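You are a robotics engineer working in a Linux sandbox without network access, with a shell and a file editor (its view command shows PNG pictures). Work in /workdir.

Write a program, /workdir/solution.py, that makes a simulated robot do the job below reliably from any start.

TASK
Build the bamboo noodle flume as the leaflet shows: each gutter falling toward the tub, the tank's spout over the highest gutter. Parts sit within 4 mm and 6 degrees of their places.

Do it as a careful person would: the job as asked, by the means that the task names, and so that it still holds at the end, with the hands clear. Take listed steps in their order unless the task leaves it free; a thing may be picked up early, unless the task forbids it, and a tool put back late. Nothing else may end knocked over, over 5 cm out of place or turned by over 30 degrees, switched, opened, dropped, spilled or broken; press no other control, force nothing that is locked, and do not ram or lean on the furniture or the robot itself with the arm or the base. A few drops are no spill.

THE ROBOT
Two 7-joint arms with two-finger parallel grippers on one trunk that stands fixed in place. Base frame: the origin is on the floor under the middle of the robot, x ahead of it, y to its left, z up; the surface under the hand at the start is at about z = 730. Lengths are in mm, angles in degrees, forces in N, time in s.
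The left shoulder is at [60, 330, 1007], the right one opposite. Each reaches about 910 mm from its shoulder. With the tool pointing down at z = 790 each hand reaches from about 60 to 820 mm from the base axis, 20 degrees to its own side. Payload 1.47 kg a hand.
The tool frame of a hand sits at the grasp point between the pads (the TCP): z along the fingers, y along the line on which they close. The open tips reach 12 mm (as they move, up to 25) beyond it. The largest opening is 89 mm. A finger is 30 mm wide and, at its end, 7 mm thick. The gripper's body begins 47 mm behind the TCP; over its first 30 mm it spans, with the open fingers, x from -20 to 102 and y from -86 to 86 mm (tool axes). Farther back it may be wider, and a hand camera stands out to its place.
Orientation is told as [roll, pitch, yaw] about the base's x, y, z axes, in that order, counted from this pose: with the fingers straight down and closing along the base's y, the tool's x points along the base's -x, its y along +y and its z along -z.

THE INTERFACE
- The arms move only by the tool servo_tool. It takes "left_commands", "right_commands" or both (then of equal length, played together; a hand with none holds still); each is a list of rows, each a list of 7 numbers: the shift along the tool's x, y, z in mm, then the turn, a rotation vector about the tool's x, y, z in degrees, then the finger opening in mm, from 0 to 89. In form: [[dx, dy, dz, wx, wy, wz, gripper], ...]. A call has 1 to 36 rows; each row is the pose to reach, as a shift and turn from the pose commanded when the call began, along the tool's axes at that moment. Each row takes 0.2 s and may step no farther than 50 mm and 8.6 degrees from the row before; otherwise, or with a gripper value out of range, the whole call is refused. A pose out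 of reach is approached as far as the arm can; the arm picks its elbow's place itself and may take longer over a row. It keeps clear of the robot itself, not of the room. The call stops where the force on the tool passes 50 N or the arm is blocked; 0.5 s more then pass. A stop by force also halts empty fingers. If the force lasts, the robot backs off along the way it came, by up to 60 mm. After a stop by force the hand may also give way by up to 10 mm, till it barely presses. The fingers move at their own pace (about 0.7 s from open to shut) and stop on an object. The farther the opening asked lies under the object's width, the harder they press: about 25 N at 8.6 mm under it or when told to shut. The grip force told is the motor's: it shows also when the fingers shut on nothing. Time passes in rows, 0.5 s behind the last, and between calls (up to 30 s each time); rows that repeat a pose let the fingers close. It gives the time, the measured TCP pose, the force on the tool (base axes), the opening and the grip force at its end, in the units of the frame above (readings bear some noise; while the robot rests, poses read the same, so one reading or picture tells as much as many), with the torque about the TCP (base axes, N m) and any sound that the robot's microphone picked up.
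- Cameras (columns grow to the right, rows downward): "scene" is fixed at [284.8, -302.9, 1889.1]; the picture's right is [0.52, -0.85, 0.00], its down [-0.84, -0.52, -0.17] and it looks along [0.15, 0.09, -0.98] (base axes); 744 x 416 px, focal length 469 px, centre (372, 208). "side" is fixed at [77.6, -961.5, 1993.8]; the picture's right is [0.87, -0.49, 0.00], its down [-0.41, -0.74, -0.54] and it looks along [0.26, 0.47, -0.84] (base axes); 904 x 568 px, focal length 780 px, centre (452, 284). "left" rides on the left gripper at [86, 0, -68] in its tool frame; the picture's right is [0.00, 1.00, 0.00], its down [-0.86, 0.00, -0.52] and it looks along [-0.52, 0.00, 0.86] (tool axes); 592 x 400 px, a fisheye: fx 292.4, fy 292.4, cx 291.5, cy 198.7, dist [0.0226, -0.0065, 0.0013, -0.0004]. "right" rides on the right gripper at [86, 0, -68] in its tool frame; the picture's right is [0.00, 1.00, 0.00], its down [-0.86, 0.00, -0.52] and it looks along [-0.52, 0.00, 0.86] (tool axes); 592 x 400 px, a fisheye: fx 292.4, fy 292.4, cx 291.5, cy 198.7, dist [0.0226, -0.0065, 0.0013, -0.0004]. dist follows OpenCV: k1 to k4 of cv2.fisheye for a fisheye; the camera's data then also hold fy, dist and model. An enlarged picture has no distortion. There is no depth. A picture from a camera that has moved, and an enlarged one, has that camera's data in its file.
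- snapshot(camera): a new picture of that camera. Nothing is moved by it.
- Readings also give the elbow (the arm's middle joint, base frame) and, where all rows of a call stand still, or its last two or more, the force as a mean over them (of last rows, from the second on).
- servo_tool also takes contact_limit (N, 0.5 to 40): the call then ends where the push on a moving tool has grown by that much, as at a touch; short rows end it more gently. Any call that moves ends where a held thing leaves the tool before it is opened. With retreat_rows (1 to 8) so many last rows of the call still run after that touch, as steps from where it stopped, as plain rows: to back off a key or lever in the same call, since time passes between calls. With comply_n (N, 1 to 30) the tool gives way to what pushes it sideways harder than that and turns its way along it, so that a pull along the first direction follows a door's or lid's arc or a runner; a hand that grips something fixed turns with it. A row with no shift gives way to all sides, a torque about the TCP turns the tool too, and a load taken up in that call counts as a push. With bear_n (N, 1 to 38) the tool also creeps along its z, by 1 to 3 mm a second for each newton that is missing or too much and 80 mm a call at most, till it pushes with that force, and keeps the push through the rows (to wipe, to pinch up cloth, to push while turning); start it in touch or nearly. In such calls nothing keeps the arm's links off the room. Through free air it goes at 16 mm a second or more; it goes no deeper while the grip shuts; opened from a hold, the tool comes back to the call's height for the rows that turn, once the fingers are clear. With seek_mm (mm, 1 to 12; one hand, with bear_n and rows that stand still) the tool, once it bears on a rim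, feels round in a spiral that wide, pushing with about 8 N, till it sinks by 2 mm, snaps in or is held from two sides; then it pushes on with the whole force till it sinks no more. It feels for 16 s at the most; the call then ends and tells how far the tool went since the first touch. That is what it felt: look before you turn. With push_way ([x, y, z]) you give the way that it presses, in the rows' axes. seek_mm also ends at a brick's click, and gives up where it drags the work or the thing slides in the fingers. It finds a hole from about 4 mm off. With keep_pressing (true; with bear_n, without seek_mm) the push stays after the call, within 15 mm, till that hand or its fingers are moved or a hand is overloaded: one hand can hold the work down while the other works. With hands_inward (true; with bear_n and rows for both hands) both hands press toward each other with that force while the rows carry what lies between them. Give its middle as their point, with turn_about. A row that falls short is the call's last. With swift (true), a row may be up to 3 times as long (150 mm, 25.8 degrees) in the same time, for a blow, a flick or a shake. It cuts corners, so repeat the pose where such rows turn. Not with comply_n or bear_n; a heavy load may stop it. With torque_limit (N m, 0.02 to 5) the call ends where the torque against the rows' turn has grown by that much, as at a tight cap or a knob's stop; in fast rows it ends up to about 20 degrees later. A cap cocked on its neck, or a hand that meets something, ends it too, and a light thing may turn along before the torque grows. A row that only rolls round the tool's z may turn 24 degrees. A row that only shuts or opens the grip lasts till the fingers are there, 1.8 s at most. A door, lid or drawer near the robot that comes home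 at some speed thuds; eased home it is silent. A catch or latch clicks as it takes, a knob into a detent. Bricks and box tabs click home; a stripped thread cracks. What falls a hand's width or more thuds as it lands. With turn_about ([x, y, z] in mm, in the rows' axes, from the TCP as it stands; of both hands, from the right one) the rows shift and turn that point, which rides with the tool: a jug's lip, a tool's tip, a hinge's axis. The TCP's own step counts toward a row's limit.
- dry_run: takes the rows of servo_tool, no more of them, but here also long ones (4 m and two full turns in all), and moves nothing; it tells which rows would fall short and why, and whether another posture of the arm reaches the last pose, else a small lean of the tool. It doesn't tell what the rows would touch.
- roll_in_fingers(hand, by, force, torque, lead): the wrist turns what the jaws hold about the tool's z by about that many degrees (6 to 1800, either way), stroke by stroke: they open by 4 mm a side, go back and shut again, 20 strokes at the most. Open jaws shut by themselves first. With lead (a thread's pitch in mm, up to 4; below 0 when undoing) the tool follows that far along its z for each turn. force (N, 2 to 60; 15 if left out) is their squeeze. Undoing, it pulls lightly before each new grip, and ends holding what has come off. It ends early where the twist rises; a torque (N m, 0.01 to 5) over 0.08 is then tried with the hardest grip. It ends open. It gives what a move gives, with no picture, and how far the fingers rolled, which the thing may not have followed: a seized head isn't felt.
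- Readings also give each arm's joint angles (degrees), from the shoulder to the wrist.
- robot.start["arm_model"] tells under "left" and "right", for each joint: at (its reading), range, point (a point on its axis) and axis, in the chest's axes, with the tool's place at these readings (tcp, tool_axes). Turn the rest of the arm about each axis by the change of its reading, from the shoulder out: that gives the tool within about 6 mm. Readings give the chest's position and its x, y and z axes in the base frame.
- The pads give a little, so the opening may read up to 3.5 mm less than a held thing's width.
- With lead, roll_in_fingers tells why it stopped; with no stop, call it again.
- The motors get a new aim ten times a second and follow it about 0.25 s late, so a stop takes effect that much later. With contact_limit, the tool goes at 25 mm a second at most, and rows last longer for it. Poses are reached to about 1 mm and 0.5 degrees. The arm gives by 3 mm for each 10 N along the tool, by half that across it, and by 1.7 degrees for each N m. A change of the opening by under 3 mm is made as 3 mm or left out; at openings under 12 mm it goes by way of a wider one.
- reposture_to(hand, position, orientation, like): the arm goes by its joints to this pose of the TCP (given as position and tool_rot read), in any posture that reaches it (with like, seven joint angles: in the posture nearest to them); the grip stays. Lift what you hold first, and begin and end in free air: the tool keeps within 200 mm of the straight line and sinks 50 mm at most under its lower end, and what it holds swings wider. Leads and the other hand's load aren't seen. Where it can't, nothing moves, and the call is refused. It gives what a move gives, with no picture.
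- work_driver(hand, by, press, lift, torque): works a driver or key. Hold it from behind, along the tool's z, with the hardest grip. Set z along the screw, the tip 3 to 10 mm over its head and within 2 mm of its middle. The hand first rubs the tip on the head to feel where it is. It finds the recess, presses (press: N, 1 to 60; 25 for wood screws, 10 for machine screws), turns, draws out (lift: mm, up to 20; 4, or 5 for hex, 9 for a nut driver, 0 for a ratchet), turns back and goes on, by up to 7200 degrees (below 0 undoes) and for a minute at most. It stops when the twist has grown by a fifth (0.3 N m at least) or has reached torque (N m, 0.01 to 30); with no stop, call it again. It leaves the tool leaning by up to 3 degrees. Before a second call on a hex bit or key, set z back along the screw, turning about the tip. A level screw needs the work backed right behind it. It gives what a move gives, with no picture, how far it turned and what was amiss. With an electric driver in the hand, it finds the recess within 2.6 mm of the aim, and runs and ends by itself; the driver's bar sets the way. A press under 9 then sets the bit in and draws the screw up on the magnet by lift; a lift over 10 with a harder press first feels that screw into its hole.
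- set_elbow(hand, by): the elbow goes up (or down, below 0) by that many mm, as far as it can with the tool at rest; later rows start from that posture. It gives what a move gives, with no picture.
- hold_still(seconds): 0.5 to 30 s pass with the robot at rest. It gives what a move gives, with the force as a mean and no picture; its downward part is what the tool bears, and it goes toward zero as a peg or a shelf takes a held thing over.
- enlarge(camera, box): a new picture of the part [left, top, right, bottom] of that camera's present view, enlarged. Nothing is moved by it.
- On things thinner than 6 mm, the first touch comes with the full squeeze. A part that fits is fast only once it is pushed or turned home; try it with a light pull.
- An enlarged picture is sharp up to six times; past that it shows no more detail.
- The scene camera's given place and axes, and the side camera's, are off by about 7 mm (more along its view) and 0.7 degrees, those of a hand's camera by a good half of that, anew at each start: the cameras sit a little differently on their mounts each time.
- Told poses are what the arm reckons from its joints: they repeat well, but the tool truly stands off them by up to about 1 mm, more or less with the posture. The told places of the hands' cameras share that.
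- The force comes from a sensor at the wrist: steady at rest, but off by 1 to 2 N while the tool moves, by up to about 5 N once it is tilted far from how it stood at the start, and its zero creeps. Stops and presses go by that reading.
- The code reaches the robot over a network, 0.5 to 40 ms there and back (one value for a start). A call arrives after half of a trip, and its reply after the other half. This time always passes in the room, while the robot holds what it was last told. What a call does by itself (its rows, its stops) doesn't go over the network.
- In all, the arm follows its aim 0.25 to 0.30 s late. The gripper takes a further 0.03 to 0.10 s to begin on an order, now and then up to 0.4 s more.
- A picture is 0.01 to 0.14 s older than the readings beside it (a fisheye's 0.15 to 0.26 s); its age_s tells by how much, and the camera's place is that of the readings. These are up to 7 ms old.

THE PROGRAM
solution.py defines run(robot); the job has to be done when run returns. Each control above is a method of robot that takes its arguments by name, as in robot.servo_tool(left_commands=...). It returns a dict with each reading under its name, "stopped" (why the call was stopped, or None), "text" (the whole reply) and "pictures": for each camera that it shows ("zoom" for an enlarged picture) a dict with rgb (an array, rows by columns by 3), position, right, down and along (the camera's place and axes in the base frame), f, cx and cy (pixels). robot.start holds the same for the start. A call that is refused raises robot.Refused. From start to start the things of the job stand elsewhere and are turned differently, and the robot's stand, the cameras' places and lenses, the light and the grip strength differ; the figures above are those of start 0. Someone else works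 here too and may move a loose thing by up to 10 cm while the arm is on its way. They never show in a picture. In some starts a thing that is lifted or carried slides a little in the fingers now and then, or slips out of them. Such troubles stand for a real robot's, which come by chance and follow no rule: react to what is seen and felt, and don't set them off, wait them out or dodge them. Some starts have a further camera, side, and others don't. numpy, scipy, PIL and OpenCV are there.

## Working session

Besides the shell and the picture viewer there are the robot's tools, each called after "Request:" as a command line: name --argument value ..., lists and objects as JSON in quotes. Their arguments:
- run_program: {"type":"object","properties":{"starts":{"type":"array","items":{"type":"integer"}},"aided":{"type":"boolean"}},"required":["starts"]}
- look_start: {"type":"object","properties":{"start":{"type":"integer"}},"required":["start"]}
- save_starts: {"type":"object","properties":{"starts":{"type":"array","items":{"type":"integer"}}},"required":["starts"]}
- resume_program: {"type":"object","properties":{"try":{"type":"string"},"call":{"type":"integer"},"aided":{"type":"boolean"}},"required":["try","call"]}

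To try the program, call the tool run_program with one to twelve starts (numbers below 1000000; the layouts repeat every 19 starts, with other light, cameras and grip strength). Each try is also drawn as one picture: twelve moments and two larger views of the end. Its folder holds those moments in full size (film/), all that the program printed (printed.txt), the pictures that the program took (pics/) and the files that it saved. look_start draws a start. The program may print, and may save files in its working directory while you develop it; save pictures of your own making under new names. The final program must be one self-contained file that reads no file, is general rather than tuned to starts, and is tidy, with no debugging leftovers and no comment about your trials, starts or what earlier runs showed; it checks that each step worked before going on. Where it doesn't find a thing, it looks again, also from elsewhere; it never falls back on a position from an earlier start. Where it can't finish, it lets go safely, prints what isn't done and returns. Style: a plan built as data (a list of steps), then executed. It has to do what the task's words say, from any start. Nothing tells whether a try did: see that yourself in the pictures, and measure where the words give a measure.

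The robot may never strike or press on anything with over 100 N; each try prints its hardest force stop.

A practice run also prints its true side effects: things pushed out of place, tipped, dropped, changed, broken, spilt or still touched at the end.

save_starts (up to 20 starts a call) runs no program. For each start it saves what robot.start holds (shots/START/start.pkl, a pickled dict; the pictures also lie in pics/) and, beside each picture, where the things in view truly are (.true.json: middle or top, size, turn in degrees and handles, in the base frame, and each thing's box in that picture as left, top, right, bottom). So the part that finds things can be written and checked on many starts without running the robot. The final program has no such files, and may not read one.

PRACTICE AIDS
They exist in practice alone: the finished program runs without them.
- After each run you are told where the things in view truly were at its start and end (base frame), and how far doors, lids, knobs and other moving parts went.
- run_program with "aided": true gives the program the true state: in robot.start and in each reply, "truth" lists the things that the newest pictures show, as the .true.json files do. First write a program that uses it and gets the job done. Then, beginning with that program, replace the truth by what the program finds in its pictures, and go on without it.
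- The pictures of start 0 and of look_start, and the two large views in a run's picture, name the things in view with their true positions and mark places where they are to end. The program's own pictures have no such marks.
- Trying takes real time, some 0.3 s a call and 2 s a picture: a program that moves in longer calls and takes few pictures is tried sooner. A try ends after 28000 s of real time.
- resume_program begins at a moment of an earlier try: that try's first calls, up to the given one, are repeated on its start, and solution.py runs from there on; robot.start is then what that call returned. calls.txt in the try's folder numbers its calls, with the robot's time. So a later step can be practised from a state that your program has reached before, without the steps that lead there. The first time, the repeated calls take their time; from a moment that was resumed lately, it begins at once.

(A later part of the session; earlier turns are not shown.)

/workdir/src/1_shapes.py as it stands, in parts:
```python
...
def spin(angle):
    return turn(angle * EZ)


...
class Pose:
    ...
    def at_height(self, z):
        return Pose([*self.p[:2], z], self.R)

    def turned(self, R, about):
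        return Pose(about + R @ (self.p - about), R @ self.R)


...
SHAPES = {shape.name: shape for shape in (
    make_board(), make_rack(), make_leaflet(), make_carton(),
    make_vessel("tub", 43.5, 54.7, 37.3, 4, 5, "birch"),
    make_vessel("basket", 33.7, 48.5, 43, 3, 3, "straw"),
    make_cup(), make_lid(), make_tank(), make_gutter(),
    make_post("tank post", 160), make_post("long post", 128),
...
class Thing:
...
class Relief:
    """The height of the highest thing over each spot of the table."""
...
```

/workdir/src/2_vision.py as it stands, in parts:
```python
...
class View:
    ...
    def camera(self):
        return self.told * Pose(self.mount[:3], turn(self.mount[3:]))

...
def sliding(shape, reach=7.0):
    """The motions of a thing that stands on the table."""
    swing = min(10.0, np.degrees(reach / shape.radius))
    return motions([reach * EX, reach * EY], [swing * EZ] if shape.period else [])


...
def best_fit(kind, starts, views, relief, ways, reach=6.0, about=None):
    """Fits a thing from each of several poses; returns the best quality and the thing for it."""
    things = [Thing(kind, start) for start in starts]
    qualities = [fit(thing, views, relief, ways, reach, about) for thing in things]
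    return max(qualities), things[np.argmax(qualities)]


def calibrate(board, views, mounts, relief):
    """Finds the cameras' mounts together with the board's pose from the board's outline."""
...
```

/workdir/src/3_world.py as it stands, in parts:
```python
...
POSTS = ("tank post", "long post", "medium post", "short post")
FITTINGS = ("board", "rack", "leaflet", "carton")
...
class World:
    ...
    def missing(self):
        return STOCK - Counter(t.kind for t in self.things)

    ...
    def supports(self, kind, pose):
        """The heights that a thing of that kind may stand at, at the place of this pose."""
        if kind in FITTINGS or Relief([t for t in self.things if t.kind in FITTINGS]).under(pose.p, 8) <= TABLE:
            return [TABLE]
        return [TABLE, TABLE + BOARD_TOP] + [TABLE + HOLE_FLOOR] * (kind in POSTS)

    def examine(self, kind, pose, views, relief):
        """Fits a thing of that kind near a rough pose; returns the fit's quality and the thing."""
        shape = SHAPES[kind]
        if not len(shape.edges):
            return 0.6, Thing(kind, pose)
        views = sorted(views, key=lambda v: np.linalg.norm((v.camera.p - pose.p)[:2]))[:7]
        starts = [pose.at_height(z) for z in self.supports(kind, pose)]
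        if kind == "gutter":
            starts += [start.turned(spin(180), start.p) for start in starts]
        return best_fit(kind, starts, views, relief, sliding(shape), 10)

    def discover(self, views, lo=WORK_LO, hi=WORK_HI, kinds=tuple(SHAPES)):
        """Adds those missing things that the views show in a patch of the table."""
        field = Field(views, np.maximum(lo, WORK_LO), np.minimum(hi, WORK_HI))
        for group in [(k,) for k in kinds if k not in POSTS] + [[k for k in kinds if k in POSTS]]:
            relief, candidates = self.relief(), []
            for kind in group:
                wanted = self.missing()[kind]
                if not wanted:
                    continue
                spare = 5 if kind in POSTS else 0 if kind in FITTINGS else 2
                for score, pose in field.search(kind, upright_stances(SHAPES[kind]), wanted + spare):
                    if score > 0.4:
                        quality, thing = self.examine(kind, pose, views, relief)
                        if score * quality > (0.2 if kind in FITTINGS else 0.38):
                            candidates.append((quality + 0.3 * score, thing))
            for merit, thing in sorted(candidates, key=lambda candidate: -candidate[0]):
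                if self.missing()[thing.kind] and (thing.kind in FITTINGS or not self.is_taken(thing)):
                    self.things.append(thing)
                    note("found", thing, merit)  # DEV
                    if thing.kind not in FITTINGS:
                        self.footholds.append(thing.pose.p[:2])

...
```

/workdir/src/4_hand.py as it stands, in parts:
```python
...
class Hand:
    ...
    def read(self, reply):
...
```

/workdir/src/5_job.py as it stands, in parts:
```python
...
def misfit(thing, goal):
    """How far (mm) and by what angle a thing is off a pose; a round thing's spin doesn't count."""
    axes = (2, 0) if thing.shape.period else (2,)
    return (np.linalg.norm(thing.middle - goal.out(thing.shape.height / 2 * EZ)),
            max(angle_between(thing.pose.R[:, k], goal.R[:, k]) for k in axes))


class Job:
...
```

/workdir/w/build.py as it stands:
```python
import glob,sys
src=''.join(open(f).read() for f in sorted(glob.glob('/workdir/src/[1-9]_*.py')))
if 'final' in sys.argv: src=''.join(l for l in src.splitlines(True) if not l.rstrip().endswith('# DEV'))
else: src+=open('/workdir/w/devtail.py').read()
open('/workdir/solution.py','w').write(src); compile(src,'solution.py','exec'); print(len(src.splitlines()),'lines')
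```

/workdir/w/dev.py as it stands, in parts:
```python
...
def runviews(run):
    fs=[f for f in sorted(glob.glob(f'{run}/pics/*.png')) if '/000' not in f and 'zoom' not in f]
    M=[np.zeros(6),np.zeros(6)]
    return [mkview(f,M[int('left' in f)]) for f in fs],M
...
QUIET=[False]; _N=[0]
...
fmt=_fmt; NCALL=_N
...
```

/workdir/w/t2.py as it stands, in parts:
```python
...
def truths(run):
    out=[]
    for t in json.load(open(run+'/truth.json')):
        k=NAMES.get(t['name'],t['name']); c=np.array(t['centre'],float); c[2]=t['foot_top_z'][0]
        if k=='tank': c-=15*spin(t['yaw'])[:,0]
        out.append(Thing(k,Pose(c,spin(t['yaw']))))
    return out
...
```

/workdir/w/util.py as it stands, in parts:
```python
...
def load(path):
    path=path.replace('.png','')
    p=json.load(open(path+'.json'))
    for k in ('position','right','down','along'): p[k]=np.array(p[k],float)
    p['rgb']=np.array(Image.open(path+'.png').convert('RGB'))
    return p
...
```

```bash
cd /workdir && cat w/t2.py | head -40; diff <(sed -n '/^def make_post/,/^def make_gutter/p' w/src_v1/1_shapes.py) <(sed -n '/^def make_post/,/^def make_gutter/p' src/1_shapes.py); diff w/src_v1/3_world.py src/3_world.py; diff w/src_v1/2_vision.py src/2_vision.py
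```

```text
from dev import *
NAMES={'flume board':'board','bamboo gutter':'gutter','bamboo tank':'tank','tank lid':'lid','noodle tub':'tub','straining basket':'basket','dipping cup':'cup'}
def truths(run):
    out=[]
    for t in json.load(open(run+'/truth.json')):
        k=NAMES.get(t['name'],t['name']); c=np.array(t['centre'],float); c[2]=t['foot_top_z'][0]
        if k=='tank': c-=15*spin(t['yaw'])[:,0]
        out.append(Thing(k,Pose(c,spin(t['yaw']))))
    return out
if __name__=='__main__':
  for run in sys.argv[1:]:
    run=glob.glob('runs/00[79]_start'+run)[0]
    V,M=runviews(run); T=truths(run); t0=time.time()
    S=[v for v in V if v.told.p[2]>1100]
    F=Field(S,WORK_LO,WORK_HI)
    r=F.search('board',upright_stances(SHAPES['board']),2)
    b=Thing('board',r[0][1]); tb=[t for t in T if t.kind=='board'][0]
    print(run,'board',[round(float(x[0]),2) for x in r],b.pose.p-tb.pose.p,wrap(bearing(b.pose.R[:,0])-bearing(tb.pose.R[:,0])),round(time.time()-t0,1))
    calibrate(b,V,M,Relief([]))
    print(' cal',M[0],M[1],b.pose.p-tb.pose.p,round(wrap(bearing(b.pose.R[:,0])-bearing(tb.pose.R[:,0])),2),round(time.time()-t0,1))
    F=Field(S,WORK_LO,WORK_HI)
    for k in list(SHAPES)[1:]:
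        r=F.search(k,upright_stances(SHAPES[k]),4 if k=='gutter' or 'post' in k else 3 if k=='cup' else 2)
        s=''
        for sc,p in r:
            d=[(np.linalg.norm((t.pose.p-p.p)[:2]),t.kind) for t in T if t.kind!='board']
            d,n=min(d)
            s+=f' {sc:.2f}'+(f'*{d:.0f}' if n==k and d<15 else f'({n[:6]})' if d<15 else '')
            if k in('leaflet','rack','carton'): s+=f'[{p.p[0]:.0f},{p.p[1]:.0f},{bearing(p.R[:,0]):.0f}]'
        print('  ',k,s,end=';')
    print(round(time.time()-t0,1))
2,4c2,4
<     shape, cap = Shape(name), length - PEG
<     shape.add_lathe([(0, 0), (14, 0), (14, cap), (6, cap), (4.2, length), (0, length)],
<                     rims=(1, 2), walls=(1,))
---
>     shape, cap, node = Shape(name), length - PEG, 0.62 * (length - 3)
>     shape.add_lathe([(0, 0), (12, 0), (14, 3), (14, node - 2.5), (14, node + 2.5), (14, cap), (6, cap),
>                      (6, length - 3), (4, length), (0, length)], rims=(2, 3, 4, 5, 8), walls=(2, 4, 6))
36a37,39
>     def is_over_board(self, thing):
>         return Relief([self.board]).under(thing.hull).max() > TABLE
> 
43a47,52
>     def supports(self, kind, pose):
>         """The heights that a thing of that kind may stand at, at the place of this pose."""
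>         if kind in FITTINGS or Relief([t for t in self.things if t.kind in FITTINGS]).under(pose.p, 8) <= TABLE:
>             return [TABLE]
>         return [TABLE, TABLE + BOARD_TOP] + [TABLE + HOLE_FLOOR] * (kind in POSTS)
> 
46c55
<         shape, results = SHAPES[kind], []
---
>         shape = SHAPES[kind]
50c59
<         starts = [pose]
---
>         starts = [pose.at_height(z) for z in self.supports(kind, pose)]
52,58c61,62
<             starts.append(pose.turned(spin(180), pose.p))
<         if kind in POSTS:
<             starts = [pose.at_height(TABLE), pose.at_height(TABLE + HOLE_FLOOR)]
<         for start in starts:
<             thing = Thing(kind, start)
<             results.append((fit(thing, views, relief, sliding(shape)), thing))
<         return max(results, key=lambda result: result[0])
---
>             starts += [start.turned(spin(180), start.p) for start in starts]
>         return best_fit(kind, starts, views, relief, sliding(shape), 10)
88c92
<                 if share is not None and share < 0.3:
---
>                 if share is not None and share < 0.4:
24c24,25
<     """One picture of a hand camera. The mount, shared by all its views, corrects its place."""
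---
>     """A picture of a hand camera, whole or enlarged. The mount, which all views of that camera
>     share, corrects the place that the picture tells."""
30,36c31,40
<         rgb = cv2.GaussianBlur(np.asarray(picture["rgb"], np.float32), (0, 0), 0.8)
<         light = cv2.GaussianBlur(rgb.mean(2), (0, 0), 6)[..., None] + 40
<         self.slopes = [cv2.Sobel(rgb, -1, *d, ksize=3) / (8 * light) for d in ((1, 0), (0, 1))]
<         self.free = np.zeros(rgb.shape[:2], bool)
<         rows, columns = np.indices(self.free.shape)
<         self.free[6:-38, 6:-6] = True               # the gripper's body fills the lowest rows
<         self.free &= np.hypot(columns - picture["cx"], rows - picture["cy"]) < 320
---
>         self.rgb = cv2.GaussianBlur(np.asarray(picture["rgb"], np.float32), (0, 0), 0.8)
>         light = cv2.GaussianBlur(self.rgb.mean(2), (0, 0), 6)[..., None] + 40
>         self.slopes = [cv2.Sobel(self.rgb, -1, *d, ksize=3) / (8 * light) for d in ((1, 0), (0, 1))]
>         rows, columns = np.indices(self.rgb.shape[:2])
>         right, down = (columns - picture["cx"]) / picture["f"], (rows - picture["cy"]) / picture["f"]
>         self.free = np.pad(np.ones(np.subtract(rows.shape, 12), bool), 6)
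>         if "dist" in picture:                       # the gripper's body fills the lowest rows
>             self.free &= (down < 0.555) & (np.hypot(right, down) < 1.09)
>         else:
>             self.free &= down < 0.64
38d41
<         self.colours = self.classify(rgb)
45a49,51
>         centre = [pic["cx"] - 0.5, pic["cy"] - 0.5]
>         if "dist" not in pic:
>             return q[..., :2] / q[..., 2:].clip(5) * pic["f"] + centre
49,50c55
<         return (q[..., :2] * stretch[..., None] * [pic["f"], pic["fy"]]
<                 + [pic["cx"] - 0.5, pic["cy"] - 0.5])
---
>         return q[..., :2] * stretch[..., None] * [pic["f"], pic["fy"]] + centre
58,59c63,64
<         view = copy.copy(self)
<         view.free = self.free & (cv2.dilate(covered, np.ones((7, 7), np.uint8)) == 0)
---
>         view, rim = copy.copy(self), 2 * int(2 + self.picture["f"] / 200) + 1
>         view.free = self.free & (cv2.dilate(covered, np.ones((rim, rim), np.uint8)) == 0)
69,70c74,77
<     def classify(self, rgb):
<         logs = np.log(rgb + 10).reshape(-1, 3)
---
>     @cached_property
>     def colours(self):
>         """For each pixel, the likelihood of each of the COLOURS."""
>         logs = np.log(self.rgb + 10).reshape(-1, 3)
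250a258,264
> def best_fit(kind, starts, views, relief, ways, reach=6.0, about=None):
>     """Fits a thing from each of several poses; returns the best quality and the thing for it."""
>     things = [Thing(kind, start) for start in starts]
>     qualities = [fit(thing, views, relief, ways, reach, about) for thing in things]
>     return max(qualities), things[np.argmax(qualities)]
> 
> 
287a302
>             shown &= unit(view.camera.p - points)[:, 2] > 0.6
```

```bash
cd /workdir && cat > w/t8.py <<'E'
from t2 import *
import pickle
class R: pass
for run in sys.argv[1:]:
    n=run; run=glob.glob('runs/00[79]_start'+run)[0]
    V,M=runviews(run); T=truths(run); t0=time.time()
    r=R(); r.start=pickle.load(open(f'shots/{n}/start.pkl','rb')); job=Job(r); w=job.world
    S=[v for v in V if v.told.p[2]>1100]
    ex=w.examine
    def examine(kind,pose,views,relief):
        q,t=ex(kind,pose,views,relief)
        if kind not in FITTINGS: print('     ex',kind,pose.p,'->',fmt(t),'%.2f'%q)
        return q,t
    w.examine=examine
    w.discover(S,kinds=('board','leaflet')); calibrate(w.board,V,M,Relief([])); w.discover(S+[V[6],V[14]])
    print([fmt(t) for t in T]); print(M)
E
OMP_NUM_THREADS=1 python3 w/t8.py 11 > /tmp/a.txt & OMP_NUM_THREADS=1 python3 w/t8.py 17 > /tmp/b.txt; wait; cat /tmp/a.txt /tmp/b.txt
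```

```text
   0 found <board [538.0 -198.2 730.0] y-90.4 t0> 0.80
   0 found <leaflet [698.0 -220.0 730.0] y-12.0 t0> 0.84
   0 found <rack [408.8 -132.6 730.0] y89.4 t0> 0.85
   0 found <carton [861.1 335.1 730.0] y98.2 t0> 0.74
     ex tub [ 722. -572.  730.] -> <tub [725.4 -571.6 730.0] y0.0 t0> 0.83
     ex tub [ 218. -504.  730.] -> <tub [224.8 -503.0 730.0] y0.0 t0> 0.33
     ex tub [ 214. -820.  730.] -> <tub [209.6 -816.7 730.0] y0.0 t0> 0.38
   0 found <tub [725.4 -571.6 730.0] y0.0 t0> 1.10
     ex basket [ 390. -604.  730.] -> <basket [387.9 -609.0 730.0] y0.0 t0> 0.87
     ex basket [ 390. -628.  730.] -> <basket [389.1 -618.9 730.0] y0.0 t0> 0.38
   0 found <basket [387.9 -609.0 730.0] y0.0 t0> 1.15
     ex cup [546. 176. 730.] -> <cup [547.3 174.0 730.0] y0.0 t0> 0.62
     ex cup [ 562. -596.  730.] -> <cup [564.1 -597.9 730.0] y0.0 t0> 0.57
     ex cup [ 198. -440.  730.] -> <cup [192.8 -436.4 730.0] y0.0 t0> 0.32
     ex cup [858. 560. 730.] -> <cup [849.1 561.1 730.0] y0.0 t0> 0.33
   0 found <cup [547.3 174.0 730.0] y0.0 t0> 0.99
   0 found <cup [564.1 -597.9 730.0] y0.0 t0> 0.94
     ex lid [422. 220. 730.] -> <lid [418.8 221.7 730.0] y0.0 t0> 0.78
     ex lid [1018.  468.  730.] -> <lid [1018.0 468.0 730.0] y0.0 t0> 0.00
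     ex lid [598.  80. 730.] -> <lid [602.7 79.8 730.0] y0.0 t0> 0.16
   0 found <lid [418.8 221.7 730.0] y0.0 t0> 1.06
     ex tank [710. 144. 730.] -> <tank [705.6 145.8 730.0] y29.4 t0> 0.84
     ex tank [ 822. -912.  730.] -> <tank [815.6 -917.2 730.0] y28.4 t0> 0.24
     ex tank [998. 540. 730.] -> <tank [998.0 540.0 730.0] y-95.6 t0> 0.00
   0 found <tank [705.6 145.8 730.0] y29.4 t0> 1.17
     ex gutter [310.   0. 730.] -> <gutter [311.3 4.1 730.0] y-75.8 t0> 0.86
     ex gutter [ 338. -220.  730.] -> <gutter [340.0 -219.8 730.0] y-91.0 t0> 0.91
     ex gutter [ 306. -444.  730.] -> <gutter [305.2 -438.0 730.0] y84.1 t0> 0.98
     ex gutter [ 342. -196.  730.] -> <gutter [339.9 -200.2 730.0] y-91.0 t0> 0.71
     ex gutter [ 302. -416.  730.] -> <gutter [306.6 -426.0 730.0] y84.2 t0> 0.74
   0 found <gutter [305.2 -438.0 730.0] y84.1 t0> 1.21
   0 found <gutter [340.0 -219.8 730.0] y-91.0 t0> 1.15
   0 found <gutter [311.3 4.1 730.0] y-75.8 t0> 1.10
     ex tank post [ 418. -244.  730.] -> <tank post [407.6 -244.7 730.0] y0.0 t0> 0.56
     ex tank post [398.  44. 730.] -> <tank post [407.7 43.1 737.0] y0.0 t0> 0.40
     ex tank post [402. -84. 730.] -> <tank post [409.1 -77.1 730.0] y0.0 t0> 0.53
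     ex tank post [342. -20. 730.] -> <tank post [335.6 -12.8 730.0] y0.0 t0> 0.23
     ex tank post [ 438. -296.  730.] -> <tank post [434.6 -305.0 730.0] y0.0 t0> 0.31
     ex tank post [ 334. -400.  730.] -> <tank post [326.9 -407.0 730.0] y0.0 t0> 0.29
     ex long post [410. -72. 730.] -> <long post [409.0 -76.1 737.0] y0.0 t0> 0.81
     ex long post [ 418. -300.  730.] -> <long post [406.8 -300.4 750.0] y0.0 t0> 0.49
     ex long post [ 282. -224.  730.] -> <long post [272.4 -221.9 730.0] y0.0 t0> 0.35
     ex long post [322.   8. 730.] -> <long post [321.2 7.8 730.0] y0.0 t0> 0.21
     ex long post [ 406. -256.  730.] -> <long post [407.2 -244.7 737.0] y0.0 t0> 0.86
     ex long post [ 318. -432.  730.] -> <long post [321.7 -432.3 730.0] y0.0 t0> 0.25
     ex long post [346. -92. 730.] -> <long post [342.2 -86.4 730.0] y0.0 t0> 0.24
     ex medium post [ 270. -228.  730.] -> <medium post [269.6 -226.6 730.0] y0.0 t0> 0.76
     ex medium post [ 402. -300.  730.] -> <medium post [406.4 -300.4 737.0] y0.0 t0> 0.81
     ex medium post [990. 260. 730.] -> <medium post [998.2 255.5 730.0] y0.0 t0> 0.00
     ex medium post [ 302. -496.  730.] -> <medium post [300.6 -505.9 730.0] y0.0 t0> 0.18
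     ex medium post [306.  24. 730.] -> <medium post [315.4 22.5 730.0] y0.0 t0> 0.23
     ex medium post [686. 136. 730.] -> <medium post [693.1 139.7 730.0] y0.0 t0> 0.32
     ex medium post [326. -40. 730.] -> <medium post [334.9 -39.9 730.0] y0.0 t0> 0.23
     ex short post [ 402. -188.  730.] -> <short post [407.7 -188.6 737.0] y0.0 t0> 0.78
     ex short post [710.  24. 730.] -> <short post [713.6 23.0 730.0] y0.0 t0> 0.80
     ex short post [ 254. -228.  730.] -> <short post [255.6 -227.3 730.0] y0.0 t0> 0.41
     ex short post [ 286. -500.  730.] -> <short post [293.5 -499.9 730.0] y0.0 t0> 0.19
     ex short post [314. -40. 730.] -> <short post [325.0 -37.6 730.0] y0.0 t0> 0.19
     ex short post [286.  60. 730.] -> <short post [279.0 54.8 730.0] y0.0 t0> 0.24
     ex short post [ 302. -376.  730.] -> <short post [310.8 -377.0 730.0] y0.0 t0> 0.19
   0 found <short post [713.6 23.0 730.0] y0.0 t0> 1.06
   0 found <medium post [406.4 -300.4 737.0] y0.0 t0> 1.06
   0 found <medium post [269.6 -226.6 730.0] y0.0 t0> 1.05
   0 found <long post [409.0 -76.1 737.0] y0.0 t0> 1.05
   0 found <long post [407.2 -244.7 737.0] y0.0 t0> 1.04
   0 found <short post [407.7 -188.6 737.0] y0.0 t0> 1.03
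['<board [537.0 -200.0 730.0] y-90.0 t0>', '<tank post [410.0 35.0 737.0] y-91.0 t0>', '<long post [407.0 -245.0 737.0] y-91.0 t0>', '<long post [409.0 -77.0 737.0] y-91.0 t0>', '<medium post [406.0 -301.0 737.0] y-91.0 t0>', '<medium post [269.0 -227.0 730.0] y-22.0 t0>', '<short post [713.0 23.0 730.0] y-177.0 t0>', '<short post [407.0 -189.0 737.0] y-91.0 t0>', '<gutter [311.0 4.0 730.0] y-76.0 t0>', '<gutter [340.0 -219.0 730.0] y-91.0 t0>', '<gutter [305.0 -439.0 730.0] y84.0 t0>', '<tank [704.9 145.7 730.0] y29.0 t0>', '<lid [419.0 220.0 730.0] y54.0 t0>', '<tub [725.0 -572.0 730.0] y-137.0 t0>', '<basket [387.0 -609.0 730.0] y-105.0 t0>', '<cup [547.0 173.0 730.0] y-28.0 t0>']
[array([ 2.58,  0.87,  3.2 ,  0.17, -0.08, -0.58]), array([-1.23,  0.06,  4.49,  0.03, -0.41, -0.2 ])]
   0 found <board [524.0 -240.8 730.0] y-88.5 t0> 0.56
   0 found <leaflet [710.0 -236.0 730.0] y0.0 t0> 0.82
   0 found <rack [398.2 -248.5 730.0] y90.0 t0> 0.83
   0 found <carton [858.4 288.7 730.0] y98.2 t0> 0.78
     ex tub [ 670. -632.  730.] -> <tub [672.8 -634.9 730.0] y0.0 t0> 0.85
     ex tub [218. 572. 730.] -> <tub [212.0 565.3 730.0] y0.0 t0> 0.37
     ex tub [ 282. -952.  730.] -> <tub [279.8 -958.9 730.0] y0.0 t0> 0.38
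   0 found <tub [672.8 -634.9 730.0] y0.0 t0> 1.13
     ex basket [ 474. -640.  730.] -> <basket [475.7 -644.9 730.0] y0.0 t0> 0.92
     ex basket [ 474. -664.  730.] -> <basket [472.6 -654.6 730.0] y0.0 t0> 0.29
   0 found <basket [475.7 -644.9 730.0] y0.0 t0> 1.20
     ex cup [338. 140. 730.] -> <cup [336.3 142.7 730.0] y0.0 t0> 0.44
     ex cup [ 394. -496.  730.] -> <cup [392.7 -494.6 730.0] y0.0 t0> 0.47
     ex cup [ 346. -984.  730.] -> <cup [351.6 -991.8 730.0] y0.0 t0> 0.39
     ex cup [342. 492. 730.] -> <cup [337.5 489.3 730.0] y0.0 t0> 0.32
   0 found <cup [392.7 -494.6 730.0] y0.0 t0> 0.82
   0 found <cup [336.3 142.7 730.0] y0.0 t0> 0.81
     ex lid [526. 148. 730.] -> <lid [528.7 147.4 730.0] y0.0 t0> 0.79
     ex lid [582.  40. 730.] -> <lid [588.2 33.0 730.0] y0.0 t0> 0.21
     ex lid [ 474. -524.  730.] -> <lid [477.7 -531.3 730.0] y0.0 t0> 0.19
   0 found <lid [528.7 147.4 730.0] y0.0 t0> 1.07
     ex tank [678. 192. 730.] -> <tank [681.0 194.9 730.0] y-90.4 t0> 0.68
     ex tank [ 850. -988.  730.] -> <tank [846.3 -999.0 730.0] y3.2 t0> 0.39
     ex tank [ 834. -960.  730.] -> <tank [843.4 -955.5 730.0] y-148.7 t0> 0.35
   0 found <tank [681.0 194.9 730.0] y-90.4 t0> 1.01
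     ex gutter [326.   0. 730.] -> <gutter [330.5 5.9 730.0] y94.1 t0> 0.87
     ex gutter [ 310. -392.  730.] -> <gutter [306.4 -396.4 730.0] y-98.7 t0> 0.88
     ex gutter [ 326. -208.  730.] -> <gutter [330.3 -200.3 730.0] y88.3 t0> 0.86
     ex gutter [326.  24. 730.] -> <gutter [330.0 15.5 730.0] y94.1 t0> 0.74
     ex gutter [ 326. -184.  730.] -> <gutter [330.8 -191.2 730.0] y88.4 t0> 0.73
   0 found <gutter [330.5 5.9 730.0] y94.1 t0> 1.12
   0 found <gutter [306.4 -396.4 730.0] y-98.7 t0> 1.11
   0 found <gutter [330.3 -200.3 730.0] y88.3 t0> 1.09
     ex tank post [394. -80. 730.] -> <tank post [398.0 -80.1 737.0] y0.0 t0> 0.81
     ex tank post [ 334. -372.  730.] -> <tank post [325.2 -375.2 730.0] y0.0 t0> 0.21
     ex tank post [ 390. -356.  730.] -> <tank post [398.8 -360.5 737.0] y0.0 t0> 0.63
     ex tank post [ 342. -296.  730.] -> <tank post [343.4 -294.5 730.0] y0.0 t0> 0.26
     ex tank post [962. 188. 730.] -> <tank post [951.5 192.7 730.0] y0.0 t0> 0.15
     ex tank post [  934. -1000.   730.] -> <tank post [933.6 -998.3 730.0] y0.0 t0> 0.38
     ex long post [ 398. -196.  730.] -> <long post [398.2 -192.4 737.0] y0.0 t0> 0.73
     ex long post [ 386. -360.  730.] -> <long post [395.5 -361.3 737.0] y0.0 t0> 0.49
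     ex long post [994. 232. 730.] -> <long post [994.0 232.0 730.0] y0.0 t0> 0.00
     ex long post [978. 212. 730.] -> <long post [969.6 207.7 730.0] y0.0 t0> 0.32
     ex long post [334.   4. 730.] -> <long post [342.6 1.7 730.0] y0.0 t0> 0.21
     ex long post [334.  64. 730.] -> <long post [340.8 60.0 730.0] y0.0 t0> 0.23
     ex long post [ 422. -308.  730.] -> <long post [426.5 -305.4 737.0] y0.0 t0> 0.32
     ex medium post [ 646. -536.  730.] -> <medium post [645.1 -541.1 730.0] y0.0 t0> 0.74
     ex medium post [ 398. -244.  730.] -> <medium post [398.2 -248.5 737.0] y0.0 t0> 0.75
     ex medium post [ 406. -308.  730.] -> <medium post [398.3 -304.5 730.0] y0.0 t0> 0.49
     ex medium post [350. -48. 730.] -> <medium post [346.3 -42.9 730.0] y0.0 t0> 0.28
     ex medium post [658. 188. 730.] -> <medium post [668.1 189.9 730.0] y0.0 t0> 0.34
     ex medium post [694. 176. 730.] -> <medium post [688.2 182.9 730.0] y0.0 t0> 0.28
     ex medium post [ 310. -372.  730.] -> <medium post [319.1 -375.5 730.0] y0.0 t0> 0.26
     ex short post [ 650. -172.  730.] -> <short post [649.9 -171.8 730.0] y0.0 t0> 0.78
     ex short post [ 394. -300.  730.] -> <short post [398.3 -304.6 737.0] y0.0 t0> 0.72
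     ex short post [334. -60. 730.] -> <short post [343.8 -63.5 730.0] y0.0 t0> 0.26
     ex short post [ 314. -260.  730.] -> <short post [321.2 -265.2 730.0] y0.0 t0> 0.23
     ex short post [ 294. -412.  730.] -> <short post [300.1 -418.8 730.0] y0.0 t0> 0.16
     ex short post [ 278. -460.  730.] -> <short post [268.2 -462.4 730.0] y0.0 t0> 0.37
     ex short post [1002.  460.  730.] -> <short post [1002.0 460.0 730.0] y0.0 t0> 0.00
   0 found <short post [649.9 -171.8 730.0] y0.0 t0> 1.07
   0 found <tank post [398.0 -80.1 737.0] y0.0 t0> 1.05
   0 found <medium post [645.1 -541.1 730.0] y0.0 t0> 1.02
   0 found <long post [398.2 -192.4 737.0] y0.0 t0> 0.99
   0 found <medium post [398.2 -248.5 737.0] y0.0 t0> 0.97
   0 found <short post [398.3 -304.6 737.0] y0.0 t0> 0.94
['<board [530.0 -241.0 730.0] y-89.0 t0>', '<tank post [400.0 -82.0 737.0] y-90.0 t0>', '<long post [400.0 -362.0 737.0] y-90.0 t0>', '<long post [400.0 -194.0 737.0] y-90.0 t0>', '<medium post [647.0 -543.0 730.0] y-114.0 t0>', '<medium post [400.0 -250.0 737.0] y-90.0 t0>', '<short post [652.0 -173.0 730.0] y91.0 t0>', '<short post [400.0 -306.0 737.0] y-90.0 t0>', '<gutter [333.0 3.0 730.0] y94.0 t0>', '<gutter [333.0 -203.0 730.0] y88.0 t0>', '<gutter [308.0 -398.0 730.0] y-99.0 t0>', '<tank [683.3 193.0 730.0] y-91.0 t0>', '<lid [531.0 145.0 730.0] y-178.0 t0>', '<tub [676.0 -638.0 730.0] y93.0 t0>', '<basket [477.0 -648.0 730.0] y-177.0 t0>', '<cup [340.0 139.0 730.0] y102.0 t0>']
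[array([  1.97,  -0.86, -11.57,   0.21,   0.03,   0.62]), array([ 0.66,  7.79,  1.82, -0.17, -0.27, -0.04])]
```

```bash
cd /workdir && python3 - <<'E'
s=open('src/3_world.py').read()
old=s[s.index('    def examine('):s.index('    def discover(')]
new='''    def examine(self, kind, pose, views, relief):
        """Fits a thing of that kind near a rough pose; returns the fit's quality and the thing.

        Posts differ only in length, so a post may turn out to be of another kind.
        """
        shape = SHAPES[kind]
        if not len(shape.edges):
            return 0.6, Thing(kind, pose)
        views = sorted(views, key=lambda v: np.linalg.norm((v.camera.p - pose.p)[:2]))[:7]
        for kinds in ([kind], POSTS if kind in POSTS else [kind]):
            starts = [pose.at_height(z) for z in self.supports(kind, pose)]
            if kind == "gutter":
                starts += [start.turned(spin(180), start.p) for start in starts]
            quality, thing = max((best_fit(k, starts, views, relief, sliding(shape), 10) for k in kinds),
                                 key=lambda result: result[0])
            if quality < 0.3:
                break
            pose = thing.pose
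        return quality, thing

'''
s=s.replace(old,new)
open('src/3_world.py','w').write(s)
E
cat > w/t8.py <<'E'
from t2 import *
import pickle
class R: pass
QUIET[0]=True
for run in sys.argv[1:]:
    n=run; run=glob.glob('runs/00[79]_start'+run)[0]
    V,M=runviews(run); T=truths(run); t0=time.time()
    r=R(); r.start=pickle.load(open(f'shots/{n}/start.pkl','rb')); job=Job(r); w=job.world
    S=[v for v in V if v.told.p[2]>1100]
    ex=w.examine; good=[]; bad=[]
    def examine(kind,pose,views,relief):
        q,t=ex(kind,pose,views,relief)
        if kind not in FITTINGS:
            ok=any(o.kind==t.kind and misfit(o,t.pose)[0]<6 and misfit(o,t.pose)[1]<8 for o in T)
            (good if ok else bad).append((round(q,2),t.kind,t.pose.p.round().tolist()))
        return q,t
    w.examine=examine
    w.discover(S,kinds=('board','leaflet')); calibrate(w.board,V,M,Relief([])); w.discover(S+[V[6],V[14]])
    wrong=[t for t in T if not any(o.kind==t.kind and misfit(o,t.pose)[0]<6 and misfit(o,t.pose)[1]<8 for o in w.things)]
    print(run,'missing',dict(w.missing()),'wrong',[fmt(b) for b in wrong],round(time.time()-t0,1))
    print('   good',sorted(good)[:3]); print('   bad',sorted([b for b in bad if b[1]!='gutter'])[-3:])
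E
(OMP_NUM_THREADS=1 python3 w/t8.py 0 3 9 10 11 > /tmp/a.txt 2>&1 & OMP_NUM_THREADS=1 python3 w/t8.py 2 12 15 17 18 > /tmp/b.txt 2>&1; wait; cat /tmp/a.txt /tmp/b.txt)
```

```text
runs/007_start0 missing {} wrong [] 21.6
   good [(0.51, 'cup', [321.0, 128.0, 730.0]), (0.67, 'medium post', [417.0, -567.0, 730.0]), (0.68, 'medium post', [417.0, -567.0, 730.0])]
   bad [(0.46, 'cup', [848.0, 517.0, 730.0]), (0.55, 'tub', [214.0, 542.0, 730.0]), (0.57, 'cup', [313.0, -656.0, 730.0])]
runs/009_start3 missing {} wrong [] 16.3
   good [(0.63, 'cup', [400.0, -50.0, 730.0]), (0.74, 'medium post', [319.0, 19.0, 730.0]), (0.74, 'medium post', [319.0, 19.0, 730.0])]
   bad [(0.48, 'tub', [202.0, -970.0, 730.0]), (0.49, 'tub', [203.0, 574.0, 730.0]), (0.62, 'cup', [384.0, -615.0, 730.0])]
runs/009_start9 missing {} wrong [] 15.9
   good [(0.6, 'cup', [509.0, 173.0, 730.0]), (0.71, 'medium post', [347.0, -73.0, 730.0]), (0.75, 'medium post', [347.0, -73.0, 730.0])]
   bad [(0.37, 'tub', [206.0, -799.0, 730.0]), (0.49, 'basket', [439.0, -621.0, 730.0]), (0.58, 'cup', [307.0, -583.0, 730.0])]
runs/009_start10 missing {} wrong [] 13.5
   good [(0.57, 'cup', [355.0, 55.0, 730.0]), (0.69, 'medium post', [727.0, -497.0, 730.0]), (0.73, 'tank', [517.0, 80.0, 730.0])]
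   bad [(0.4, 'cup', [853.0, 478.0, 730.0]), (0.44, 'tub', [209.0, 582.0, 730.0]), (0.53, 'cup', [387.0, -531.0, 730.0])]
runs/009_start11 missing {} wrong [] 16.7
   good [(0.63, 'cup', [547.0, 174.0, 730.0]), (0.75, 'medium post', [270.0, -227.0, 730.0]), (0.75, 'medium post', [270.0, -227.0, 730.0])]
   bad [(0.36, 'tub', [204.0, -812.0, 730.0]), (0.37, 'short post', [256.0, -229.0, 730.0]), (0.58, 'cup', [564.0, -598.0, 730.0])]
runs/007_start2 missing {} wrong [] 20.0
   good [(0.47, 'short post', [365.0, -269.0, 730.0]), (0.63, 'cup', [559.0, 152.0, 730.0]), (0.81, 'short post', [369.0, -116.0, 730.0])]
   bad [(0.56, 'tank', [931.0, -916.0, 730.0]), (0.59, 'cup', [512.0, -449.0, 730.0]), (0.63, 'tank post', [903.0, -909.0, 730.0])]
runs/009_start12 missing {} wrong [] 19.1
   good [(0.47, 'short post', [416.0, -261.0, 730.0]), (0.68, 'cup', [545.0, 292.0, 730.0]), (0.75, 'tub', [798.0, -542.0, 730.0])]
   bad [(0.43, 'medium post', [760.0, 403.0, 730.0]), (0.48, 'tub', [215.0, 573.0, 730.0]), (0.61, 'cup', [546.0, -361.0, 730.0])]
runs/009_start15 missing {} wrong [] 19.4
   good [(0.55, 'cup', [416.0, 57.0, 730.0]), (0.76, 'medium post', [745.0, -298.0, 730.0]), (0.79, 'short post', [505.0, -348.0, 737.0])]
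   bad [(0.43, 'short post', [712.0, 98.0, 730.0]), (0.57, 'long post', [938.0, -988.0, 730.0]), (0.58, 'cup', [483.0, -602.0, 730.0])]
runs/009_start17 missing {} wrong [] 17.2
   good [(0.47, 'cup', [336.0, 142.0, 730.0]), (0.68, 'tank', [681.0, 195.0, 730.0]), (0.72, 'short post', [398.0, -305.0, 737.0])]
   bad [(0.42, 'tank', [848.0, -1001.0, 730.0]), (0.48, 'cup', [351.0, -998.0, 730.0]), (0.48, 'cup', [393.0, -495.0, 730.0])]
runs/009_start18 missing {} wrong [] 16.3
   good [(0.63, 'cup', [353.0, 255.0, 730.0]), (0.64, 'tub', [684.0, -615.0, 730.0]), (0.73, 'basket', [468.0, -622.0, 730.0])]
   bad [(0.4, 'tub', [210.0, -466.0, 730.0]), (0.46, 'cup', [864.0, 578.0, 730.0]), (0.53, 'cup', [391.0, -475.0, 730.0])]
```

```bash
cd /workdir && python3 w/build.py
```

```text
1678 lines
```

Request:
run_program --starts '[0,2,3,9,12,15]' --aided true

```text
start 0: the program ran to its end; ended at 1825 s after 1256 calls; force stops 0; side effects: none; picture: runs/012_start0/film.png
truly, at the start (base frame, mm): flume board middle [537.0, -250.0, 740.0], turned -90.0 degrees; tank post middle [411.0, -68.0, 817.0], turned -90.0 degrees; long post middle [410.0, -348.0, 801.0], turned -90.0 degrees; long post middle [411.0, -180.0, 801.0], turned -90.0 degrees; medium post middle [416.0, -567.0, 778.0], turned 160.0 degrees; medium post middle [675.0, -156.0, 778.0], turned -139.0 degrees; short post middle [411.0, -124.0, 769.0], turned -90.0 degrees; short post middle [410.0, -292.0, 769.0], turned -90.0 degrees; bamboo gutter middle [327.0, -41.0, 752.0], turned -85.0 degrees; bamboo gutter middle [306.0, -246.0, 752.0], turned -94.0 degrees; bamboo gutter middle [321.0, -500.0, 752.0], turned 89.0 degrees; bamboo tank middle [612.0, 177.0, 770.0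], turned 35.0 degrees; tank lid middle [433.0, 150.0, 743.0], turned -123.0 degrees; noodle tub middle [717.0, -570.0, 749.0], turned -180.0 degrees; straining basket middle [572.0, -668.0, 752.0], turned 74.0 degrees; dipping cup middle [322.0, 128.0, 758.0], turned -92.0 degrees
truly, at the end (base frame, mm): flume board middle [537.0, -250.0, 740.0], turned -90.0 degrees; tank post middle [560.0, 26.0, 817.0], turned -72.0 degrees; long post middle [560.0, -129.0, 801.0], turned -72.0 degrees; long post middle [560.0, -49.0, 801.0], turned -97.0 degrees; medium post middle [560.0, -269.0, 785.0], turned -163.0 degrees; medium post middle [561.0, -189.0, 785.0], turned -85.0 degrees; short post middle [560.0, -330.0, 769.0], turned 156.0 degrees; short post middle [561.0, -409.0, 769.0], turned 169.0 degrees; bamboo gutter middle [561.0, -368.0, 812.0], turned -90.0 degrees; bamboo gutter middle [560.0, -88.0, 876.0], turned -90.0 degrees; bamboo gutter middle [560.0, -228.0, 844.0], turned -90.0 degrees; bamboo tank middle [560.0, 11.0, 926.0], turned -90.0 degrees; tank lid middle [561.0, 26.0, 972.0], turned -141.0 degrees; noodle tub middle [559.0, -491.0, 762.0], turned 174.0 degrees; straining basket middle [559.0, -490.0, 772.0], turned 91.0 degrees; dipping cup middle [494.0, -158.0, 771.0], turned 130.0 degrees
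second cup: the cup slipped out of the fingers
second cup: no cup is to be seen
second cup: no cup is to be seen
second cup: no cup is to be seen
second cup: no cup is to be seen
second cup: no cup is to be seen
second cup: no cup is to be seen
second cup: no cup is to be seen
second cup: no cup is to be seen
second cup: no cup is to be seen
second cup: no cup is to be seen
second cup: no cup is to be seen
second cup: no cup is to be seen
second cup: no cup is to be seen
second cup: no cup is to be seen
second cup: no cup is to be seen
Not done: second cup

start 2: the program ran to its end; ended at 1102 s after 827 calls; force stops 0; side effects: none; picture: runs/012_start2/film.png
truly, at the start (base frame, mm): flume board middle [637.0, -200.0, 740.0], turned -90.0 degrees; tank post middle [500.0, -32.0, 817.0], turned -90.0 degrees; long post middle [500.0, -312.0, 801.0], turned -90.0 degrees; long post middle [500.0, -144.0, 801.0], turned -90.0 degrees; medium post middle [420.0, -524.0, 778.0], turned 34.0 degrees; medium post middle [371.0, -194.0, 778.0], turned -83.0 degrees; short post middle [368.0, -116.0, 762.0], turned 40.0 degrees; short post middle [366.0, -272.0, 762.0], turned -119.0 degrees; bamboo gutter middle [416.0, 25.0, 752.0], turned 80.0 degrees; bamboo gutter middle [435.0, -197.0, 752.0], turned -89.0 degrees; bamboo gutter middle [425.0, -397.0, 752.0], turned -90.0 degrees; bamboo tank middle [858.0, 161.0, 770.0], turned -70.0 degrees; tank lid middle [496.0, 292.0, 743.0], turned -137.0 degrees; noodle tub middle [787.0, -648.0, 749.0], turned 52.0 degrees; straining basket middle [512.0, -586.0, 752.0], turned 83.0 degrees; dipping cup middle [559.0, 151.0, 758.0], turned -97.0 degrees
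truly, at the end (base frame, mm): flume board middle [637.0, -200.0, 740.0], turned -90.0 degrees; tank post middle [660.0, 75.0, 817.0], turned -72.0 degrees; long post middle [661.0, -79.0, 801.0], turned -72.0 degrees; long post middle [659.0, 0.0, 801.0], turned -60.0 degrees; medium post middle [660.0, -139.0, 785.0], turned 76.0 degrees; medium post middle [661.0, -219.0, 785.0], turned -101.0 degrees; short post middle [660.0, -358.0, 769.0], turned -61.0 degrees; short post middle [660.0, -279.0, 769.0], turned 163.0 degrees; bamboo gutter middle [661.0, -318.0, 812.0], turned -90.0 degrees; bamboo gutter middle [660.0, -38.0, 876.0], turned -90.0 degrees; bamboo gutter middle [660.0, -179.0, 844.0], turned -90.0 degrees; bamboo tank middle [661.0, 60.0, 926.0], turned -89.0 degrees; tank lid middle [661.0, 76.0, 972.0], turned 134.0 degrees; noodle tub middle [661.0, -440.0, 762.0], turned 24.0 degrees; straining basket middle [660.0, -439.0, 772.0], turned 103.0 degrees; dipping cup middle [593.0, -109.0, 771.0], turned -158.0 degrees
post 1: the gutter wasn't where it had been
The flume is built.

start 3: the program ran to its end; ended at 985 s after 730 calls; force stops 0; side effects: none; picture: runs/012_start3/film.png
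truly, at the start (base frame, mm): flume board middle [538.0, -316.0, 740.0], turned -90.0 degrees; tank post middle [409.0, -128.0, 817.0], turned -91.0 degrees; long post middle [405.0, -407.0, 801.0], turned -91.0 degrees; long post middle [407.0, -239.0, 801.0], turned -91.0 degrees; medium post middle [404.0, -463.0, 785.0], turned -91.0 degrees; medium post middle [320.0, 20.0, 778.0], turned 157.0 degrees; short post middle [313.0, 113.0, 762.0], turned -2.0 degrees; short post middle [658.0, -196.0, 762.0], turned -174.0 degrees; bamboo gutter middle [325.0, -101.0, 752.0], turned -89.0 degrees; bamboo gutter middle [310.0, -303.0, 752.0], turned -103.0 degrees; bamboo gutter middle [295.0, -510.0, 752.0], turned -93.0 degrees; bamboo tank middle [585.0, 118.0, 770.0], turned -55.0 degrees; tank lid middle [407.0, 78.0, 743.0], turned -173.0 degrees; noodle tub middle [714.0, -714.0, 749.0], turned 119.0 degrees; straining basket middle [433.0, -795.0, 752.0], turned -64.0 degrees; dipping cup middle [400.0, -49.0, 758.0], turned 91.0 degrees
truly, at the end (base frame, mm): flume board middle [538.0, -316.0, 740.0], turned -90.0 degrees; tank post middle [562.0, -40.0, 817.0], turned -85.0 degrees; long post middle [562.0, -195.0, 801.0], turned -20.0 degrees; long post middle [563.0, -115.0, 801.0], turned -109.0 degrees; medium post middle [562.0, -335.0, 785.0], turned -65.0 degrees; medium post middle [561.0, -254.0, 785.0], turned 138.0 degrees; short post middle [561.0, -395.0, 769.0], turned -140.0 degrees; short post middle [561.0, -475.0, 769.0], turned 96.0 degrees; bamboo gutter middle [561.0, -294.0, 844.0], turned -90.0 degrees; bamboo gutter middle [563.0, -154.0, 876.0], turned -90.0 degrees; bamboo gutter middle [561.0, -434.0, 812.0], turned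 -90.0 degrees; bamboo tank middle [562.0, -55.0, 926.0], turned -90.0 degrees; tank lid middle [563.0, -40.0, 972.0], turned 169.0 degrees; noodle tub middle [560.0, -555.0, 762.0], turned 173.0 degrees; straining basket middle [560.0, -554.0, 772.0], turned -33.0 degrees; dipping cup middle [494.0, -224.0, 771.0], turned -21.0 degrees
post 5: the long post slipped out of the fingers
The flume is built.

start 9: the program ran to its end; ended at 897 s after 689 calls; force stops 0; side effects: none; picture: runs/012_start9/film.png
truly, at the start (base frame, mm): flume board middle [522.0, -223.0, 740.0], turned -90.0 degrees; tank post middle [400.0, -32.0, 817.0], turned -90.0 degrees; long post middle [400.0, -312.0, 801.0], turned -90.0 degrees; long post middle [400.0, -144.0, 801.0], turned -90.0 degrees; medium post middle [391.0, -439.0, 778.0], turned 116.0 degrees; medium post middle [347.0, -72.0, 778.0], turned -166.0 degrees; short post middle [382.0, 162.0, 762.0], turned 23.0 degrees; short post middle [400.0, -256.0, 769.0], turned -90.0 degrees; bamboo gutter middle [319.0, 48.0, 752.0], turned -88.0 degrees; bamboo gutter middle [317.0, -206.0, 752.0], turned -90.0 degrees; bamboo gutter middle [320.0, -394.0, 752.0], turned -90.0 degrees; bamboo tank middle [654.0, 259.0, 770.0], turned -80.0 degrees; tank lid middle [543.0, 313.0, 743.0], turned -8.0 degrees; noodle tub middle [575.0, -652.0, 749.0], turned 85.0 degrees; straining basket middle [439.0, -629.0, 752.0], turned 77.0 degrees; dipping cup middle [509.0, 174.0, 758.0], turned 162.0 degrees
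truly, at the end (base frame, mm): flume board middle [522.0, -223.0, 740.0], turned -90.0 degrees; tank post middle [544.0, 52.0, 817.0], turned -72.0 degrees; long post middle [545.0, -101.0, 801.0], turned -52.0 degrees; long post middle [544.0, -23.0, 801.0], turned -96.0 degrees; medium post middle [545.0, -242.0, 785.0], turned 147.0 degrees; medium post middle [545.0, -162.0, 785.0], turned 175.0 degrees; short post middle [546.0, -302.0, 769.0], turned 55.0 degrees; short post middle [546.0, -382.0, 769.0], turned -179.0 degrees; bamboo gutter middle [546.0, -342.0, 812.0], turned -90.0 degrees; bamboo gutter middle [544.0, -202.0, 844.0], turned -90.0 degrees; bamboo gutter middle [545.0, -61.0, 876.0], turned -89.0 degrees; bamboo tank middle [545.0, 37.0, 926.0], turned -88.0 degrees; tank lid middle [545.0, 53.0, 972.0], turned -35.0 degrees; noodle tub middle [547.0, -462.0, 762.0], turned 105.0 degrees; straining basket middle [546.0, -465.0, 772.0], turned 106.0 degrees; dipping cup middle [478.0, -132.0, 771.0], turned -23.0 degrees
lid: the lid wasn't where it had been
The flume is built.

start 12: the program ran to its end; ended at 1098 s after 790 calls; force stops 0; side effects: none; picture: runs/012_start12/film.png
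truly, at the start (base frame, mm): flume board middle [684.0, -118.0, 740.0], turned 88.0 degrees; tank post middle [541.0, 95.0, 817.0], turned -91.0 degrees; long post middle [536.0, -185.0, 801.0], turned -91.0 degrees; long post middle [539.0, -17.0, 801.0], turned -91.0 degrees; medium post middle [474.0, -474.0, 778.0], turned -99.0 degrees; medium post middle [538.0, -73.0, 785.0], turned -91.0 degrees; short post middle [555.0, 165.0, 762.0], turned -34.0 degrees; short post middle [419.0, -262.0, 762.0], turned 78.0 degrees; bamboo gutter middle [453.0, 78.0, 752.0], turned -90.0 degrees; bamboo gutter middle [470.0, -99.0, 752.0], turned -90.0 degrees; bamboo gutter middle [470.0, -294.0, 752.0], turned -90.0 degrees; bamboo tank middle [753.0, 401.0, 770.0], turned -170.0 degrees; tank lid middle [761.0, 294.0, 743.0], turned -166.0 degrees; noodle tub middle [796.0, -541.0, 749.0], turned 58.0 degrees; straining basket middle [626.0, -559.0, 752.0], turned 151.0 degrees; dipping cup middle [545.0, 292.0, 758.0], turned 48.0 degrees
truly, at the end (base frame, mm): flume board middle [684.0, -118.0, 740.0], turned 88.0 degrees; tank post middle [653.0, -392.0, 817.0], turned -135.0 degrees; long post middle [655.0, -318.0, 801.0], turned -39.0 degrees; long post middle [658.0, -238.0, 801.0], turned -159.0 degrees; medium post middle [662.0, -99.0, 785.0], turned -59.0 degrees; medium post middle [660.0, -178.0, 785.0], turned 177.0 degrees; short post middle [664.0, -39.0, 769.0], turned -31.0 degrees; short post middle [666.0, 42.0, 769.0], turned -1.0 degrees; bamboo gutter middle [665.0, 1.0, 812.0], turned 89.0 degrees; bamboo gutter middle [657.0, -279.0, 876.0], turned 88.0 degrees; bamboo gutter middle [661.0, -140.0, 844.0], turned 89.0 degrees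; bamboo tank middle [655.0, -378.0, 926.0], turned 86.0 degrees; tank lid middle [654.0, -393.0, 972.0], turned 151.0 degrees; noodle tub middle [668.0, 123.0, 762.0], turned 72.0 degrees; straining basket middle [667.0, 122.0, 772.0], turned 166.0 degrees; dipping cup middle [731.0, -70.0, 771.0], turned 132.0 degrees
tub: the tub wasn't where it had been
The flume is built.

start 15: the program ran to its end; ended at 960 s after 694 calls; force stops 0; side effects: none; picture: runs/012_start15/film.png
truly, at the start (base frame, mm): flume board middle [637.0, -300.0, 740.0], turned -90.0 degrees; tank post middle [514.0, -124.0, 817.0], turned -92.0 degrees; long post middle [502.0, -404.0, 801.0], turned -92.0 degrees; long post middle [509.0, -236.0, 801.0], turned -92.0 degrees; medium post middle [745.0, -299.0, 778.0], turned -88.0 degrees; medium post middle [371.0, -346.0, 778.0], turned 88.0 degrees; short post middle [635.0, 124.0, 762.0], turned 64.0 degrees; short post middle [505.0, -348.0, 769.0], turned -92.0 degrees; bamboo gutter middle [417.0, -114.0, 752.0], turned -86.0 degrees; bamboo gutter middle [435.0, -318.0, 752.0], turned -91.0 degrees; bamboo gutter middle [411.0, -529.0, 752.0], turned -93.0 degrees; bamboo tank middle [716.0, 119.0, 770.0], turned 124.0 degrees; tank lid middle [517.0, 54.0, 743.0], turned -107.0 degrees; noodle tub middle [629.0, -702.0, 749.0], turned 148.0 degrees; straining basket middle [445.0, -757.0, 752.0], turned 17.0 degrees; dipping cup middle [417.0, 58.0, 758.0], turned 179.0 degrees
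truly, at the end (base frame, mm): flume board middle [637.0, -300.0, 740.0], turned -90.0 degrees; tank post middle [660.0, -25.0, 817.0], turned -87.0 degrees; long post middle [660.0, -179.0, 801.0], turned -62.0 degrees; long post middle [660.0, -98.0, 801.0], turned -60.0 degrees; medium post middle [660.0, -239.0, 785.0], turned -21.0 degrees; medium post middle [659.0, -319.0, 785.0], turned 94.0 degrees; short post middle [660.0, -459.0, 769.0], turned 120.0 degrees; short post middle [660.0, -379.0, 769.0], turned -158.0 degrees; bamboo gutter middle [660.0, -278.0, 844.0], turned -90.0 degrees; bamboo gutter middle [449.0, -291.0, 752.0], turned -90.0 degrees; bamboo gutter middle [660.0, -419.0, 812.0], turned -90.0 degrees; bamboo tank middle [660.0, -39.0, 926.0], turned -90.0 degrees; tank lid middle [660.0, -24.0, 972.0], turned -114.0 degrees; noodle tub middle [660.0, -540.0, 762.0], turned 155.0 degrees; straining basket middle [659.0, -540.0, 772.0], turned 47.0 degrees; dipping cup middle [593.0, -209.0, 771.0], turned 110.0 degrees
highest gutter: the gutter wasn't where it had been
highest gutter: no hand can bring the gutter to its place
highest gutter: no hand can bring the gutter to its place
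highest gutter: no hand can bring the gutter to its place
highest gutter: no hand can bring the gutter to its place
highest gutter: no hand can bring the gutter to its place
highest gutter: no hand can bring the gutter to its place
highest gutter: no hand can bring the gutter to its place
highest gutter: no hand can bring the gutter to its place
highest gutter: no hand can bring the gutter to its place
highest gutter: no hand can bring the gutter to its place
highest gutter: no hand can bring the gutter to its place
highest gutter: no hand can bring the gutter to its place
highest gutter: no hand can bring the gutter to its place
highest gutter: no hand can bring the gutter to its place
highest gutter: no hand can bring the gutter to its place
Not done: highest gutter, second cup
```

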